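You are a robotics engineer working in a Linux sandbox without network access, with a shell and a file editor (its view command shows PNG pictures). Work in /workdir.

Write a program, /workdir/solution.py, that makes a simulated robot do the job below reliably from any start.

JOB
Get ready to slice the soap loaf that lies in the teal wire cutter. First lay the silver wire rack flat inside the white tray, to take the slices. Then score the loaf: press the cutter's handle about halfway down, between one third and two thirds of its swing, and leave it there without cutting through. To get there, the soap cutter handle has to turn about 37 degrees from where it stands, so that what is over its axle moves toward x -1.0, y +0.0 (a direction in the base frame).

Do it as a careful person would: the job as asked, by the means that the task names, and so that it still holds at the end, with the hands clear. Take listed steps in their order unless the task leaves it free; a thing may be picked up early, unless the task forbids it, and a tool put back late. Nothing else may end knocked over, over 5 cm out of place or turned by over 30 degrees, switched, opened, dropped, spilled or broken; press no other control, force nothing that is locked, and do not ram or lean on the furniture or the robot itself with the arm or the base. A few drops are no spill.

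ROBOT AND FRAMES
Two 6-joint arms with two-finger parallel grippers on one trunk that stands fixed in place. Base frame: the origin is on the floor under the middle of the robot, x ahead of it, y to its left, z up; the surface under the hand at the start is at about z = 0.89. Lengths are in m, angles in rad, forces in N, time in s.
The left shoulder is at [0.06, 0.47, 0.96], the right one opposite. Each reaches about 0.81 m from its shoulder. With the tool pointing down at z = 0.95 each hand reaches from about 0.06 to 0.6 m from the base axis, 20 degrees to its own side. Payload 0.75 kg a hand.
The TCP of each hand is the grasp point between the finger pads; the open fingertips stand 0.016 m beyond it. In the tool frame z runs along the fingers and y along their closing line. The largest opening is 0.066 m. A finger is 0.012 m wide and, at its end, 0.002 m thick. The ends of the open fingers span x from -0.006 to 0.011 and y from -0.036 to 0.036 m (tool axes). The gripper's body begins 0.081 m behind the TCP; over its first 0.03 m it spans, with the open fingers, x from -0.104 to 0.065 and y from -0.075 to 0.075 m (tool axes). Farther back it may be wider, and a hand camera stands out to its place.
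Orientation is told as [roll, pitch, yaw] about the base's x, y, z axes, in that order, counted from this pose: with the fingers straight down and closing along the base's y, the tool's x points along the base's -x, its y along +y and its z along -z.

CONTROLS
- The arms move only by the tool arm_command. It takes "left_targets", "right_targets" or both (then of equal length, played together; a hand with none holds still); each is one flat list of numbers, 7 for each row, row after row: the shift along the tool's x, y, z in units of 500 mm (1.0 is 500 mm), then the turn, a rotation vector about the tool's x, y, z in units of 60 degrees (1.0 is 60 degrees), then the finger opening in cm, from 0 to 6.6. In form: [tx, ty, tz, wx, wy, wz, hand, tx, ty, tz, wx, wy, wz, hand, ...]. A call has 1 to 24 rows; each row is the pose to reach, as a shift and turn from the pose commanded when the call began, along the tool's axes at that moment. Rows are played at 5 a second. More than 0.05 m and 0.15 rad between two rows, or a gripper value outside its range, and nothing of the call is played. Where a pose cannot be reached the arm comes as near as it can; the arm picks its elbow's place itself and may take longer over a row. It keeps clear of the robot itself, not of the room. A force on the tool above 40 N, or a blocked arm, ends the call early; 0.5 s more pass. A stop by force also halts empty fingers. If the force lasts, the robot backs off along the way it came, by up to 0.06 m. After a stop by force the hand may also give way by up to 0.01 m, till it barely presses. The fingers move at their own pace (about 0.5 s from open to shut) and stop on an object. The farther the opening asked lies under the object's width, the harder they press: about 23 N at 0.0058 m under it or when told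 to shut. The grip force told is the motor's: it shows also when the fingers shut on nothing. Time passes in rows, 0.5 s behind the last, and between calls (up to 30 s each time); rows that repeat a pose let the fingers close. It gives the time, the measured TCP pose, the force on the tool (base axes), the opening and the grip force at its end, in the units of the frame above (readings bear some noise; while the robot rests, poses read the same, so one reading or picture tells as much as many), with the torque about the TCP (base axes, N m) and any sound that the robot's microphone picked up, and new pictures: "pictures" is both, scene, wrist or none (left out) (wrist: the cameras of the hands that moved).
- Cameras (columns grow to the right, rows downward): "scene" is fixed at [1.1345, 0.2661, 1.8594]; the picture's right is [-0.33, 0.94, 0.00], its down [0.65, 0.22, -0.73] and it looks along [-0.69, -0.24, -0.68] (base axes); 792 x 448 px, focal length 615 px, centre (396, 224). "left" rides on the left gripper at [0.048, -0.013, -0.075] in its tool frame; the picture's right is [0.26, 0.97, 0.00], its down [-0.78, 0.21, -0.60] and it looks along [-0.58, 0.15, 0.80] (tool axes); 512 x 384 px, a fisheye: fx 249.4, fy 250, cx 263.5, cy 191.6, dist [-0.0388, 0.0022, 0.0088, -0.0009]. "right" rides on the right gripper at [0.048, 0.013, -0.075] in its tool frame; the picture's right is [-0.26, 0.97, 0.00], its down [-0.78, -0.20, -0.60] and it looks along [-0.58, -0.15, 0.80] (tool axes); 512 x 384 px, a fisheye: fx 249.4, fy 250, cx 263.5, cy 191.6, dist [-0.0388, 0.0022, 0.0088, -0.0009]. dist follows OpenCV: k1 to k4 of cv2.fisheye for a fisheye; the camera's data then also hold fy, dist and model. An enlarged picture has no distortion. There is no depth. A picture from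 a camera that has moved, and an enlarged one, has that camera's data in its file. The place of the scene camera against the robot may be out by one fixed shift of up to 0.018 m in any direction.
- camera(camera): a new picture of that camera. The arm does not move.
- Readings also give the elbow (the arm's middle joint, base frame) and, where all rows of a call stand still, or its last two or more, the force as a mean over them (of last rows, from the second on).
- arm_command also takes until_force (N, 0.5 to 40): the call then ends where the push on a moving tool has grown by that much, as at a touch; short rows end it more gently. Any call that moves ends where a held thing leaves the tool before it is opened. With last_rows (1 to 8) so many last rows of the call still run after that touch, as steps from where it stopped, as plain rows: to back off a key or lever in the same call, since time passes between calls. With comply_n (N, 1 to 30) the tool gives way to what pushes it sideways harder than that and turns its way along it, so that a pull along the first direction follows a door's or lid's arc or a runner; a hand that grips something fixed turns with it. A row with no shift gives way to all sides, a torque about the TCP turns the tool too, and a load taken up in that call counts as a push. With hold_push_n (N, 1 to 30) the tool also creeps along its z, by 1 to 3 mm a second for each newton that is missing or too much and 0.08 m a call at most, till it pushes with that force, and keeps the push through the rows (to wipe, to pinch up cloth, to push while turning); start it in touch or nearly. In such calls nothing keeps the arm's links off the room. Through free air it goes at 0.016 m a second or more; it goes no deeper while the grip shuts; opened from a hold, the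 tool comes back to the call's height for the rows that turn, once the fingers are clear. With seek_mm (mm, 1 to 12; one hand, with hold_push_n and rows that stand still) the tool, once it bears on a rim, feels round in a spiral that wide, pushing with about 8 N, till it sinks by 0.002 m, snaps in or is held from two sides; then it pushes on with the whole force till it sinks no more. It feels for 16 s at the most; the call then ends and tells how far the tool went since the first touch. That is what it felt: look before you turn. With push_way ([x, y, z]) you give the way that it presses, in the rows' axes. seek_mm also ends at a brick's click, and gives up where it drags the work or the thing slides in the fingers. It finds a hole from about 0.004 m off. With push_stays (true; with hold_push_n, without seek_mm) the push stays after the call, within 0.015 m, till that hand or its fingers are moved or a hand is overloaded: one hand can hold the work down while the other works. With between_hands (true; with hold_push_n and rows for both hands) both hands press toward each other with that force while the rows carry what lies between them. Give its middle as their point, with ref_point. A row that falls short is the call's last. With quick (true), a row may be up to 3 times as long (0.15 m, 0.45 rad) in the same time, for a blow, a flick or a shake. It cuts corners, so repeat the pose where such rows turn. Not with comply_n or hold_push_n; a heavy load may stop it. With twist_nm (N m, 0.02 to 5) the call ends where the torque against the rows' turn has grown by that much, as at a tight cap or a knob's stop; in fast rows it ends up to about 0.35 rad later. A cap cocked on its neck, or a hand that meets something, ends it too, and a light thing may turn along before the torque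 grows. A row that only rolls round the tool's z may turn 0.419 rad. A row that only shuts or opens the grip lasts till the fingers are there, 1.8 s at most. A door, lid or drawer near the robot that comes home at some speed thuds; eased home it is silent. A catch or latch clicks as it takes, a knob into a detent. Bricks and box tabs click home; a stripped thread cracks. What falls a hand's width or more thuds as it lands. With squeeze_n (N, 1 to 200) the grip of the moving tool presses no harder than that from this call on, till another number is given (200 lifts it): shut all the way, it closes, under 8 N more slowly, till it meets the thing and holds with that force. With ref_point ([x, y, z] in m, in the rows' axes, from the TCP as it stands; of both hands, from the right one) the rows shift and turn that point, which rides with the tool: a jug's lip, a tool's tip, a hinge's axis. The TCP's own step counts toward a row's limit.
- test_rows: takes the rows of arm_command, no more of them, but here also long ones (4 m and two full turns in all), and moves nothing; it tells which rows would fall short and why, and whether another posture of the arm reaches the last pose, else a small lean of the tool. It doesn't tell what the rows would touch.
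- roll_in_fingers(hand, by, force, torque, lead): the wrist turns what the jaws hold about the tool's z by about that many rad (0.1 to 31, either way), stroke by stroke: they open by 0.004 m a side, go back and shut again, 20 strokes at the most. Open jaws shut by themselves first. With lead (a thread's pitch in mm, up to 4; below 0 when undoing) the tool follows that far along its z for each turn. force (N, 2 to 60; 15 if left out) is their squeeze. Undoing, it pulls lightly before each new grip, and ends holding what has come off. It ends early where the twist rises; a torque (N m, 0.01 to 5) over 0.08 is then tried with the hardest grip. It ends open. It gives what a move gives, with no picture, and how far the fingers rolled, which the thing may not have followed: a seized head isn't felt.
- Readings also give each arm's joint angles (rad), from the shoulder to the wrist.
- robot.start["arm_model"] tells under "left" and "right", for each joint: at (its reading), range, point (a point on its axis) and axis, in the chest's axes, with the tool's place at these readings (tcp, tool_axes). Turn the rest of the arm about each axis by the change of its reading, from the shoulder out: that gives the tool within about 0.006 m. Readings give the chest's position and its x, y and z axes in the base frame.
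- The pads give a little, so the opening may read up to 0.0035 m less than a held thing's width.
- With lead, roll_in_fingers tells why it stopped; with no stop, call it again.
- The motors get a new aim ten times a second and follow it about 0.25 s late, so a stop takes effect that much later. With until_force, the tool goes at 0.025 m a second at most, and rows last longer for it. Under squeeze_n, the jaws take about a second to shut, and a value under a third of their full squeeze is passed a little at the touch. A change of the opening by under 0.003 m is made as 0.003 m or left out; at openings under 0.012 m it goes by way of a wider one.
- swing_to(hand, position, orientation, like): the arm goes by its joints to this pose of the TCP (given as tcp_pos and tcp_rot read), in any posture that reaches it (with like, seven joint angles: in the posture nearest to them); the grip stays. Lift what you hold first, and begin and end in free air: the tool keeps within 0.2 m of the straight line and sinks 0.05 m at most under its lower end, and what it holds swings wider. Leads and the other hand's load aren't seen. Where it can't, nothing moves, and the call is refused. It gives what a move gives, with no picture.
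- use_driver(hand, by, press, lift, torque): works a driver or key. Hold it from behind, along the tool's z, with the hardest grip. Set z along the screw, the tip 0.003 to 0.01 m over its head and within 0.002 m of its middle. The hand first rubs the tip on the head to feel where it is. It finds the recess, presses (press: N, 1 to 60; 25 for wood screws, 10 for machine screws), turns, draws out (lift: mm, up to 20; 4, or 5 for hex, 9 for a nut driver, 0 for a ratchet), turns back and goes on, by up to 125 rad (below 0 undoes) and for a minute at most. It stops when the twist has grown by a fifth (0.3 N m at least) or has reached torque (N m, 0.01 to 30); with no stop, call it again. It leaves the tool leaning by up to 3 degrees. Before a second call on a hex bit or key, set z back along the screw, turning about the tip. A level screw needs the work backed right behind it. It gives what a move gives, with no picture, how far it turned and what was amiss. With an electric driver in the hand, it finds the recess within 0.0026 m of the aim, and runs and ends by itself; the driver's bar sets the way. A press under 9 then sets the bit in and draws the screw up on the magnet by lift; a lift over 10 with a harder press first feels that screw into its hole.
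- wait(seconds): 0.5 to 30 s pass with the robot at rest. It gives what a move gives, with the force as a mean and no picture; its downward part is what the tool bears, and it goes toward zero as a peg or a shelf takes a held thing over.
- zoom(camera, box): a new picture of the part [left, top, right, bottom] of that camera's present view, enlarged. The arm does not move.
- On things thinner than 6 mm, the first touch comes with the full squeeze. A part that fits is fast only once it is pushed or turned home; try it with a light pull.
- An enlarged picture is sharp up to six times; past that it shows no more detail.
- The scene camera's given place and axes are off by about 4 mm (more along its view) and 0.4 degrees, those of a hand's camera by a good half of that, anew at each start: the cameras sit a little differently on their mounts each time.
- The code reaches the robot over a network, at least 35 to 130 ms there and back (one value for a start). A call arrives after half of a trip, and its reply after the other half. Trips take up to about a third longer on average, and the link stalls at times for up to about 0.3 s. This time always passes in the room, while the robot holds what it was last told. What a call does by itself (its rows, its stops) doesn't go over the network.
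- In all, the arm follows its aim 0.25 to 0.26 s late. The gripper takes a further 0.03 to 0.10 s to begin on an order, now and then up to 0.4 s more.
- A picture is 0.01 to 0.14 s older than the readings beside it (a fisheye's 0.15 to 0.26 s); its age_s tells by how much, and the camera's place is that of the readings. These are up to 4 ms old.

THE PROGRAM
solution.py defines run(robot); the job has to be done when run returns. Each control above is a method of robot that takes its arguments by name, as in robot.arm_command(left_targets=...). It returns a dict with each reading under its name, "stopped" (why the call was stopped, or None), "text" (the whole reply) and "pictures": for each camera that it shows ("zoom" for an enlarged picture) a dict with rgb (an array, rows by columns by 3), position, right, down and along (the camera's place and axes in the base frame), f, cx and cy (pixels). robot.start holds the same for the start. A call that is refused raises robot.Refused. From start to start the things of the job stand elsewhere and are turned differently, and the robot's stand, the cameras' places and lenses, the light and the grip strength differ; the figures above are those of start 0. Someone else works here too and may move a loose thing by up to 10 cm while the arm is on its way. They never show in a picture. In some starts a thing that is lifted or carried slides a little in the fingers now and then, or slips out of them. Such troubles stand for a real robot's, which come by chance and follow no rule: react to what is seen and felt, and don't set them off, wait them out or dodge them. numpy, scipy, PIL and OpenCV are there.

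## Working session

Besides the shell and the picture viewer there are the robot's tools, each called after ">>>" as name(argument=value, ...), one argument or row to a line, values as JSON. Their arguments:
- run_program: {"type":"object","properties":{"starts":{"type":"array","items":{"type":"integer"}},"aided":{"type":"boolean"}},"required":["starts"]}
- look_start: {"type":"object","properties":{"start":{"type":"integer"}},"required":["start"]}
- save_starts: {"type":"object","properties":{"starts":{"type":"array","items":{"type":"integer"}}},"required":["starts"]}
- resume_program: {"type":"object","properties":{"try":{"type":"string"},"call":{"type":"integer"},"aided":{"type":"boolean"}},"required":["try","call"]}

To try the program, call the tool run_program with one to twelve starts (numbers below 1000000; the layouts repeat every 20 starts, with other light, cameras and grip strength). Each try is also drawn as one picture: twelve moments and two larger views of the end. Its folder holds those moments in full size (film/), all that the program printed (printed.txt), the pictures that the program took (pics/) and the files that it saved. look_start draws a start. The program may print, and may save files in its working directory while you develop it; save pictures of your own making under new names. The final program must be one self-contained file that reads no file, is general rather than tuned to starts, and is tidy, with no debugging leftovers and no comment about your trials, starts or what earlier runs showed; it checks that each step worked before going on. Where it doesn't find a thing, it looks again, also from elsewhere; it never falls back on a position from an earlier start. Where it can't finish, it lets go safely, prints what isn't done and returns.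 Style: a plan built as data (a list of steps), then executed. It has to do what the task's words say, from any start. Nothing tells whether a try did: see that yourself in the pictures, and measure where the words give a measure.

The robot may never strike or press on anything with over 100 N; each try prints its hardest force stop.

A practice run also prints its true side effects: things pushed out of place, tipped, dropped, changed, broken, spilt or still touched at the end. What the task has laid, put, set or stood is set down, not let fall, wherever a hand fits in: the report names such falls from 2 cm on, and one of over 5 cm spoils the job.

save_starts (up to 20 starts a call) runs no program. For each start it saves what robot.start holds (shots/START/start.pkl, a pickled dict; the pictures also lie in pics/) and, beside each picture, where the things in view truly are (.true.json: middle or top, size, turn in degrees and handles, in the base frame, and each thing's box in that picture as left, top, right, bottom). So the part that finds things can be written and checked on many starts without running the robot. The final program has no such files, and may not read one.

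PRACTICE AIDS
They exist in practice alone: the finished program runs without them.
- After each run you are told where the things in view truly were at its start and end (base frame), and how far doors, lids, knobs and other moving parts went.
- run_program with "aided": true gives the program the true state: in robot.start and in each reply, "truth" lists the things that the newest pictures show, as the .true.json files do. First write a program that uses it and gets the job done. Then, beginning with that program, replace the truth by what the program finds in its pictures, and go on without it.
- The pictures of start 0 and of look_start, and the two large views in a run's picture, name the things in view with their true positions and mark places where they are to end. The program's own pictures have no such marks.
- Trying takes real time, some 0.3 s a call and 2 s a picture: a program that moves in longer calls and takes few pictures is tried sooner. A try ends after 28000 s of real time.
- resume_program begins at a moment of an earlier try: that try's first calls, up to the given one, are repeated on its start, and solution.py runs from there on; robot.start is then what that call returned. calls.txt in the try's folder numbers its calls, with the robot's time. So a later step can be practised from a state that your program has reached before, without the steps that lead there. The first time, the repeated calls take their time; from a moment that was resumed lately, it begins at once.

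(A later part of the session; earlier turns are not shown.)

>>> run_program(
  starts=[102,103,106,107,108,109],
)

```text
start 102: the program ran to its end; ended at 170 s after 95 calls; force stops 0; side effects: none; picture: runs/025_start102/film.png
truly, at the start (base frame, m): wire drying rack middle [0.676, -0.294, 0.901], turned -82.0 degrees; white drying tray top [0.39, -0.3, 0.894], turned 90.0 degrees; soap cutter handle middle [0.636, 0.1, 1.049], turned to 74.0 degrees (shut 0.0, open 74.0); alcohol spray bottle trigger middle [0.38, -0.609, 1.07], turned to -0.0 degrees (shut 0.0, open 20.0); soap loaf middle [0.442, 0.504, 0.939], turned -166.0 degrees; alcohol spray bottle middle [0.38, -0.64, 1.002], turned -90.0 degrees; soap loaf middle [0.471, 0.411, 0.939], turned -166.0 degrees; drying tray middle [0.39, -0.3, 0.901], turned 90.0 degrees; scrap tub middle [0.4, 0.74, 0.93], turned 93.0 degrees
truly, at the end (base frame, m): wire drying rack middle [0.394, -0.303, 0.905], turned -92.0 degrees; white drying tray top [0.39, -0.3, 0.894], turned 90.0 degrees; soap cutter handle middle [0.561, 0.1, 1.048], turned to 38.7 degrees (shut 0.0, open 74.0); alcohol spray bottle trigger middle [0.38, -0.609, 1.07], turned to -0.0 degrees (shut 0.0, open 20.0); alcohol spray bottle middle [0.38, -0.64, 1.002], turned -90.0 degrees; soap loaf middle [0.442, 0.504, 0.939], turned -166.0 degrees; soap loaf middle [0.471, 0.411, 0.939], turned -166.0 degrees; tenth wire peg middle [0.447, 0.22, 1.076], turned to -0.0 degrees (shut 0.0, open 360.0); ninth wire peg middle [0.447, 0.191, 1.076], turned to 0.0 degrees (shut 0.0, open 360.0); drying tray middle [0.39, -0.3, 0.901], turned 90.0 degrees; eighth wire peg middle [0.447, 0.163, 1.076],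 turned to -0.0 degrees (shut 0.0, open 360.0); seventh wire peg middle [0.447, 0.134, 1.076], turned to -0.0 degrees (shut 0.0, open 360.0); scrap tub middle [0.4, 0.74, 0.93], turned 93.0 degrees; fifth wire peg middle [0.447, 0.077, 1.076], turned to 0.0 degrees (shut 0.0, open 360.0)
truly, parts that move: soap cutter handle turns from 0 (shut) to 74 (open) degrees: 74 at the start, 38.5 to 74.3 on the way, 38.7 at the end; alcohol spray bottle trigger turns from 0 (shut) to 20 (open) degrees: -0 at the start, -0 to -0 on the way, -0 at the end; first wire peg turns from 0 (shut) to 360 (open) degrees: 0 at the start, 0 to 0 on the way, 0 at the end; sixth wire peg turns from 0 (shut) to 360 (open) degrees: 0 at the start, 0 to 0 on the way, 0 at the end; tenth wire peg turns from 0 (shut) to 360 (open) degrees: -0 at the start, -0 to -0 on the way, -0 at the end; ninth wire peg turns from 0 (shut) to 360 (open) degrees: 0 at the start, 0 to 0 on the way, 0 at the end; eleventh wire peg turns from 0 (shut) to 360 (open) degrees: -0 at the start, -0 to -0 on the way, -0 at the end; eighth wire peg turns from 0 (shut) to 360 (open) degrees: -0 at the start, -0 to -0 on the way, -0 at the end
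Done: lay the wire rack flat inside the tray
Done: press the cutter's handle halfway down

start 103: the program ran to its end; ended at 166 s after 88 calls; force stops 0; side effects: none; picture: runs/025_start103/film.png
truly, at the start (base frame, m): wire drying rack middle [0.635, -0.175, 0.901], turned 84.0 degrees; white drying tray top [0.376, -0.272, 0.894], turned -94.0 degrees; soap cutter handle middle [0.636, 0.2, 1.049], turned to 74.0 degrees (shut 0.0, open 74.0); alcohol spray bottle trigger middle [0.38, -0.509, 1.07], turned to -0.0 degrees (shut 0.0, open 20.0); alcohol spray bottle middle [0.38, -0.54, 1.002], turned -90.0 degrees; soap loaf middle [0.471, 0.511, 0.939], turned -166.0 degrees; eleventh wire peg middle [0.559, 0.348, 1.138], turned to -0.0 degrees (shut 0.0, open 360.0); soap loaf middle [0.442, 0.604, 0.939], turned -166.0 degrees; tenth wire peg middle [0.559, 0.32, 1.138], turned to -0.0 degrees (shut 0.0, open 360.0); ninth wire peg middle [0.559, 0.291, 1.138], turned to 0.0 degrees (shut 0.0, open 360.0); drying tray middle [0.376, -0.272, 0.901], turned -94.0 degrees; seventh wire peg middle [0.559, 0.234, 1.138], turned to -0.0 degrees (shut 0.0, open 360.0); sixth wire peg middle [0.559, 0.205, 1.138], turned to 0.0 degrees (shut 0.0, open 360.0); fifth wire peg middle [0.559, 0.177, 1.138], turned to 0.0 degrees (shut 0.0, open 360.0); soap loaf middle [0.519, 0.203, 0.954], turned 90.0 degrees; fourth wire peg middle [0.559, 0.148, 1.138], turned to -0.0 degrees (shut 0.0, open 360.0)
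truly, at the end (base frame, m): wire drying rack middle [0.376, -0.276, 0.905], turned 91.0 degrees; white drying tray top [0.376, -0.272, 0.894], turned -94.0 degrees; soap cutter handle middle [0.56, 0.2, 1.048], turned to 38.7 degrees (shut 0.0, open 74.0); alcohol spray bottle trigger middle [0.38, -0.509, 1.07], turned to -0.0 degrees (shut 0.0, open 20.0); tenth wire peg middle [0.447, 0.32, 1.076], turned to -0.0 degrees (shut 0.0, open 360.0); alcohol spray bottle middle [0.38, -0.54, 1.002], turned -90.0 degrees; ninth wire peg middle [0.447, 0.291, 1.076], turned to 0.0 degrees (shut 0.0, open 360.0); eighth wire peg middle [0.447, 0.263, 1.076], turned to -0.0 degrees (shut 0.0, open 360.0); seventh wire peg middle [0.447, 0.234, 1.076], turned to -0.0 degrees (shut 0.0, open 360.0); soap loaf middle [0.471, 0.511, 0.939], turned -166.0 degrees; soap loaf middle [0.442, 0.604, 0.939], turned -166.0 degrees; sixth wire peg middle [0.447, 0.206, 1.076], turned to 0.0 degrees (shut 0.0, open 360.0); drying tray middle [0.376, -0.272, 0.901], turned -94.0 degrees; fourth wire peg middle [0.447, 0.148, 1.076], turned to -0.0 degrees (shut 0.0, open 360.0); third wire peg middle [0.447, 0.12, 1.076], turned to -0.0 degrees (shut 0.0, open 360.0); soap loaf middle [0.518, 0.203, 0.954], turned 90.0 degrees
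truly, parts that move: soap cutter handle turns from 0 (shut) to 74 (open) degrees: 74 at the start, 38.5 to 75.1 on the way, 38.7 at the end; alcohol spray bottle trigger turns from 0 (shut) to 20 (open) degrees: -0 at the start, -0 to -0 on the way, -0 at the end; eleventh wire peg turns from 0 (shut) to 360 (open) degrees: -0 at the start, -0 to -0 on the way, -0 at the end; tenth wire peg turns from 0 (shut) to 360 (open) degrees: -0 at the start, -0 to -0 on the way, -0 at the end; ninth wire peg turns from 0 (shut) to 360 (open) degrees: 0 at the start, 0 to 0 on the way, 0 at the end; seventh wire peg turns from 0 (shut) to 360 (open) degrees: -0 at the start, -0 to -0 on the way, -0 at the end; sixth wire peg turns from 0 (shut) to 360 (open) degrees: 0 at the start, 0 to 0 on the way, 0 at the end; fifth wire peg turns from 0 (shut) to 360 (open) degrees: 0 at the start, 0 to 0 on the way, 0 at the end
Trouble: the right arm was stopped: stopped in row 4 (right hand): the held thing left the tool; the commanded pose is now the measured one
Done: lay the wire rack flat inside the tray
Done: press the cutter's handle halfway down

start 106: the program ran to its end; ended at 111 s after 64 calls; force stops 0; side effects: none; picture: runs/025_start106/film.png
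truly, at the start (base frame, m): wire drying rack middle [0.661, -0.229, 0.901], turned -23.0 degrees; white drying tray top [0.383, -0.183, 0.894], turned 92.0 degrees; soap cutter handle middle [0.636, 0.25, 1.049], turned to 74.0 degrees (shut 0.0, open 74.0); alcohol spray bottle trigger middle [0.38, -0.459, 1.07], turned to -0.0 degrees (shut 0.0, open 20.0); alcohol spray bottle middle [0.38, -0.49, 1.002], turned -90.0 degrees; eleventh wire peg middle [0.559, 0.398, 1.138], turned to -0.0 degrees (shut 0.0, open 360.0); tenth wire peg middle [0.559, 0.37, 1.138], turned to -0.0 degrees (shut 0.0, open 360.0); soap loaf middle [0.471, 0.561, 0.939], turned -166.0 degrees; soap loaf middle [0.442, 0.654, 0.939], turned -166.0 degrees; soap loaf middle [0.519, 0.253, 0.954], turned 90.0 degrees; wire soap cutter middle [0.474, 0.25, 0.922], turned 90.0 degrees; drying tray middle [0.383, -0.183, 0.901], turned 92.0 degrees
truly, at the end (base frame, m): wire drying rack middle [0.391, -0.18, 0.905], turned -89.0 degrees; white drying tray top [0.383, -0.183, 0.894], turned 92.0 degrees; soap cutter handle middle [0.559, 0.25, 1.048], turned to 37.9 degrees (shut 0.0, open 74.0); alcohol spray bottle trigger middle [0.38, -0.459, 1.07], turned to -0.0 degrees (shut 0.0, open 20.0); tenth wire peg middle [0.445, 0.37, 1.074], turned to -0.0 degrees (shut 0.0, open 360.0); alcohol spray bottle middle [0.38, -0.49, 1.002], turned -90.0 degrees; ninth wire peg middle [0.445, 0.341, 1.074], turned to 0.0 degrees (shut 0.0, open 360.0); eighth wire peg middle [0.445, 0.313, 1.074], turned to -0.0 degrees (shut 0.0, open 360.0); seventh wire peg middle [0.445, 0.284, 1.074], turned to -0.0 degrees (shut 0.0, open 360.0); soap loaf middle [0.471, 0.561, 0.939], turned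 -166.0 degrees; fourth wire peg middle [0.445, 0.198, 1.074], turned to -0.0 degrees (shut 0.0, open 360.0); soap loaf middle [0.442, 0.654, 0.939], turned -166.0 degrees; third wire peg middle [0.445, 0.17, 1.074], turned to -0.0 degrees (shut 0.0, open 360.0); second wire peg middle [0.445, 0.141, 1.074], turned to -0.0 degrees (shut 0.0, open 360.0); soap loaf middle [0.518, 0.253, 0.954], turned 90.0 degrees; first wire peg middle [0.445, 0.113, 1.074], turned to 0.0 degrees (shut 0.0, open 360.0)
truly, parts that move: soap cutter handle turns from 0 (shut) to 74 (open) degrees: 74 at the start, 37.6 to 74.5 on the way, 37.9 at the end; alcohol spray bottle trigger turns from 0 (shut) to 20 (open) degrees: -0 at the start, -0 to -0 on the way, -0 at the end; eleventh wire peg turns from 0 (shut) to 360 (open) degrees: -0 at the start, -0 to -0 on the way, -0 at the end; tenth wire peg turns from 0 (shut) to 360 (open) degrees: -0 at the start, -0 to -0 on the way, -0 at the end; kitchen scale tare button slides from 0 (shut) to 2 (open) mm: -0 at the start, -0 to -0 on the way, -0 at the end; ninth wire peg turns from 0 (shut) to 360 (open) degrees: 0 at the start, 0 to 0 on the way, 0 at the end; eighth wire peg turns from 0 (shut) to 360 (open) degrees: -0 at the start, -0 to -0 on the way, -0 at the end; seventh wire peg turns from 0 (shut) to 360 (open) degrees: -0 at the start, -0 to -0 on the way, -0 at the end
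Done: lay the wire rack flat inside the tray
Done: press the cutter's handle halfway down

start 107: the program ran to its end; ended at 160 s after 88 calls; force stops 1, the hardest at 40 N; side effects: none; picture: runs/025_start107/film.png
truly, at the start (base frame, m): wire drying rack middle [0.652, -0.292, 0.901], turned 101.0 degrees; white drying tray top [0.422, -0.295, 0.894], turned 88.0 degrees; soap cutter handle middle [0.636, 0.1, 1.049], turned to 74.0 degrees (shut 0.0, open 74.0); alcohol spray bottle trigger middle [0.38, -0.609, 1.07], turned to -0.0 degrees (shut 0.0, open 20.0); soap loaf middle [0.442, 0.504, 0.939], turned -166.0 degrees; alcohol spray bottle middle [0.38, -0.64, 1.002], turned -90.0 degrees; soap loaf middle [0.471, 0.411, 0.939], turned -166.0 degrees; drying tray middle [0.422, -0.295, 0.901], turned 88.0 degrees; tenth wire peg middle [0.559, 0.22, 1.138], turned to -0.0 degrees (shut 0.0, open 360.0); scrap tub middle [0.4, 0.74, 0.93], turned 93.0 degrees; seventh wire peg middle [0.559, 0.134, 1.138], turned to -0.0 degrees (shut 0.0, open 360.0)
truly, at the end (base frame, m): wire drying rack middle [0.469, -0.297, 0.905], turned 88.0 degrees; white drying tray top [0.422, -0.295, 0.894], turned 88.0 degrees; soap cutter handle middle [0.559, 0.1, 1.048], turned to 38.2 degrees (shut 0.0, open 74.0); alcohol spray bottle trigger middle [0.38, -0.609, 1.07], turned to -0.0 degrees (shut 0.0, open 20.0); alcohol spray bottle middle [0.38, -0.64, 1.002], turned -90.0 degrees; soap loaf middle [0.442, 0.504, 0.939], turned -166.0 degrees; soap loaf middle [0.471, 0.411, 0.939], turned -166.0 degrees; tenth wire peg middle [0.445, 0.22, 1.075], turned to -0.0 degrees (shut 0.0, open 360.0); ninth wire peg middle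 [0.445, 0.191, 1.075], turned to 0.0 degrees (shut 0.0, open 360.0); eighth wire peg middle [0.445, 0.163, 1.075], turned to -0.0 degrees (shut 0.0, open 360.0); drying tray middle [0.422, -0.295, 0.901], turned 88.0 degrees; seventh wire peg middle [0.445, 0.134, 1.075], turned to -0.0 degrees (shut 0.0, open 360.0); scrap tub middle [0.4, 0.74, 0.93], turned 93.0 degrees; sixth wire peg middle [0.445, 0.106, 1.075], turned to 0.0 degrees (shut 0.0, open 360.0)
truly, parts that move: soap cutter handle turns from 0 (shut) to 74 (open) degrees: 74 at the start, 38.1 to 74.2 on the way, 38.2 at the end; alcohol spray bottle trigger turns from 0 (shut) to 20 (open) degrees: -0 at the start, -0 to -0 on the way, -0 at the end; tenth wire peg turns from 0 (shut) to 360 (open) degrees: -0 at the start, -0 to -0 on the way, -0 at the end; seventh wire peg turns from 0 (shut) to 360 (open) degrees: -0 at the start, -0 to -0 on the way, -0 at the end; first wire peg turns from 0 (shut) to 360 (open) degrees: 0 at the start, 0 to 0 on the way, 0 at the end; second wire peg turns from 0 (shut) to 360 (open) degrees: -0 at the start, -0 to -0 on the way, -0 at the end; third wire peg turns from 0 (shut) to 360 (open) degrees: -0 at the start, -0 to -0 on the way, -0 at the end; fourth wire peg turns from 0 (shut) to 360 (open) degrees: -0 at the start, -0 to -0 on the way, -0 at the end
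Trouble: the wire is sliding out of the fingers
Done: lay the wire rack flat inside the tray
Done: press the cutter's handle halfway down

start 108: the program ran to its end; ended at 103 s after 59 calls; force stops 0; side effects: none; picture: runs/025_start108/film.png
truly, at the start (base frame, m): wire drying rack middle [0.654, -0.24, 0.901], turned -126.0 degrees; white drying tray top [0.39, -0.25, 0.894], turned 90.0 degrees; soap cutter handle middle [0.636, 0.15, 1.049], turned to 74.0 degrees (shut 0.0, open 74.0); alcohol spray bottle trigger middle [0.38, -0.559, 1.07], turned to -0.0 degrees (shut 0.0, open 20.0); alcohol spray bottle middle [0.38, -0.59, 1.002], turned -90.0 degrees; soap loaf middle [0.442, 0.554, 0.939], turned -166.0 degrees; soap loaf middle [0.471, 0.461, 0.939], turned -166.0 degrees; drying tray middle [0.39, -0.25, 0.901], turned 90.0 degrees; scrap tub middle [0.4, 0.79, 0.93], turned 93.0 degrees; soap loaf middle [0.519, 0.153, 0.954], turned 90.0 degrees
truly, at the end (base frame, m): wire drying rack middle [0.398, -0.248, 0.905], turned -90.0 degrees; white drying tray top [0.39, -0.25, 0.894], turned 90.0 degrees; soap cutter handle middle [0.56, 0.15, 1.048], turned to 38.4 degrees (shut 0.0, open 74.0); alcohol spray bottle trigger middle [0.38, -0.559, 1.07], turned to -0.0 degrees (shut 0.0, open 20.0); alcohol spray bottle middle [0.38, -0.59, 1.002], turned -90.0 degrees; tenth wire peg middle [0.446, 0.27, 1.076], turned to -0.0 degrees (shut 0.0, open 360.0); ninth wire peg middle [0.446, 0.241, 1.076], turned to 0.0 degrees (shut 0.0, open 360.0); soap loaf middle [0.442, 0.554, 0.939], turned -166.0 degrees; soap loaf middle [0.471, 0.461, 0.939], turned -166.0 degrees; eighth wire peg middle [0.446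, 0.213, 1.076], turned to -0.0 degrees (shut 0.0, open 360.0); seventh wire peg middle [0.446, 0.184, 1.076], turned to -0.0 degrees (shut 0.0, open 360.0); drying tray middle [0.39, -0.25, 0.901], turned 90.0 degrees; fourth wire peg middle [0.446, 0.098, 1.076], turned to -0.0 degrees (shut 0.0, open 360.0); scrap tub middle [0.4, 0.79, 0.93], turned 93.0 degrees; third wire peg middle [0.446, 0.07, 1.076], turned to -0.0 degrees (shut 0.0, open 360.0)
truly, parts that move: soap cutter handle turns from 0 (shut) to 74 (open) degrees: 74 at the start, 38 to 74.6 on the way, 38.4 at the end; alcohol spray bottle trigger turns from 0 (shut) to 20 (open) degrees: -0 at the start, -0 to -0 on the way, -0 at the end; first wire peg turns from 0 (shut) to 360 (open) degrees: 0 at the start, 0 to 0 on the way, 0 at the end; kitchen scale tare button slides from 0 (shut) to 2 (open) mm: -0 at the start, -0 to -0 on the way, -0 at the end; eleventh wire peg turns from 0 (shut) to 360 (open) degrees: -0 at the start, -0 to -0 on the way, -0 at the end; ninth wire peg turns from 0 (shut) to 360 (open) degrees: 0 at the start, 0 to 0 on the way, 0 at the end; eighth wire peg turns from 0 (shut) to 360 (open) degrees: -0 at the start, -0 to -0 on the way, -0 at the end; sixth wire peg turns from 0 (shut) to 360 (open) degrees: 0 at the start, 0 to 0 on the way, 0 at the end
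Done: lay the wire rack flat inside the tray
Done: press the cutter's handle halfway down

start 109: the program ran to its end; ended at 293 s after 158 calls; force stops 0; side effects: none; picture: runs/025_start109/film.png
truly, at the start (base frame, m): wire drying rack middle [0.634, -0.316, 0.901], turned -118.0 degrees; white drying tray top [0.39, -0.3, 0.894], turned 90.0 degrees; soap cutter handle middle [0.636, 0.1, 1.049], turned to 74.0 degrees (shut 0.0, open 74.0); alcohol spray bottle trigger middle [0.38, -0.609, 1.07], turned to -0.0 degrees (shut 0.0, open 20.0); soap loaf middle [0.442, 0.504, 0.939], turned -166.0 degrees; alcohol spray bottle middle [0.38, -0.64, 1.002], turned -90.0 degrees; soap loaf middle [0.471, 0.411, 0.939], turned -166.0 degrees; drying tray middle [0.39, -0.3, 0.901], turned 90.0 degrees; tenth wire peg middle [0.559, 0.22, 1.138], turned to -0.0 degrees (shut 0.0, open 360.0); scrap tub middle [0.4, 0.74, 0.93], turned 93.0 degrees; seventh wire peg middle [0.559, 0.134, 1.138], turned to -0.0 degrees (shut 0.0, open 360.0)
truly, at the end (base frame, m): wire drying rack middle [0.389, -0.304, 0.905], turned -82.0 degrees; white drying tray top [0.39, -0.3, 0.894], turned 90.0 degrees; soap cutter handle middle [0.559, 0.1, 1.048], turned to 38.1 degrees (shut 0.0, open 74.0); alcohol spray bottle trigger middle [0.38, -0.609, 1.07], turned to -0.0 degrees (shut 0.0, open 20.0); alcohol spray bottle middle [0.38, -0.64, 1.002], turned -90.0 degrees; soap loaf middle [0.442, 0.504, 0.939], turned -166.0 degrees; soap loaf middle [0.471, 0.411, 0.939], turned -166.0 degrees; tenth wire peg middle [0.445, 0.22, 1.075], turned to -0.0 degrees (shut 0.0, open 360.0); ninth wire peg middle [0.445, 0.191, 1.075],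 turned to 0.0 degrees (shut 0.0, open 360.0); drying tray middle [0.39, -0.3, 0.901], turned 90.0 degrees; eighth wire peg middle [0.445, 0.163, 1.075], turned to -0.0 degrees (shut 0.0, open 360.0); seventh wire peg middle [0.445, 0.134, 1.075], turned to -0.0 degrees (shut 0.0, open 360.0); scrap tub middle [0.4, 0.74, 0.93], turned 93.0 degrees; sixth wire peg middle [0.445, 0.105, 1.075], turned to 0.0 degrees (shut 0.0, open 360.0)
truly, parts that move: soap cutter handle turns from 0 (shut) to 74 (open) degrees: 74 at the start, 37.9 to 74.3 on the way, 38.1 at the end; alcohol spray bottle trigger turns from 0 (shut) to 20 (open) degrees: -0 at the start, -0 to -0 on the way, -0 at the end; tenth wire peg turns from 0 (shut) to 360 (open) degrees: -0 at the start, -0 to -0 on the way, -0 at the end; seventh wire peg turns from 0 (shut) to 360 (open) degrees: -0 at the start, -0 to -0 on the way, -0 at the end; second wire peg turns from 0 (shut) to 360 (open) degrees: -0 at the start, -0 to -0 on the way, -0 at the end; third wire peg turns from 0 (shut) to 360 (open) degrees: -0 at the start, -0 to -0 on the way, -0 at the end; fourth wire peg turns from 0 (shut) to 360 (open) degrees: -0 at the start, -0 to -0 on the way, -0 at the end; kitchen scale tare button slides from 0 (shut) to 2 (open) mm: -0 at the start, -0 to -0 on the way, -0 at the end
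Trouble: the right arm was stopped: stopped in row 4 (right hand): the held thing left the tool; the commanded pose is now the measured one
Trouble: the right arm was stopped: stopped in row 5 (right hand): the held thing left the tool; the commanded pose is now the measured one
Trouble: the rack has moved
Done: lay the wire rack flat inside the tray
Done: press the cutter's handle halfway down
```

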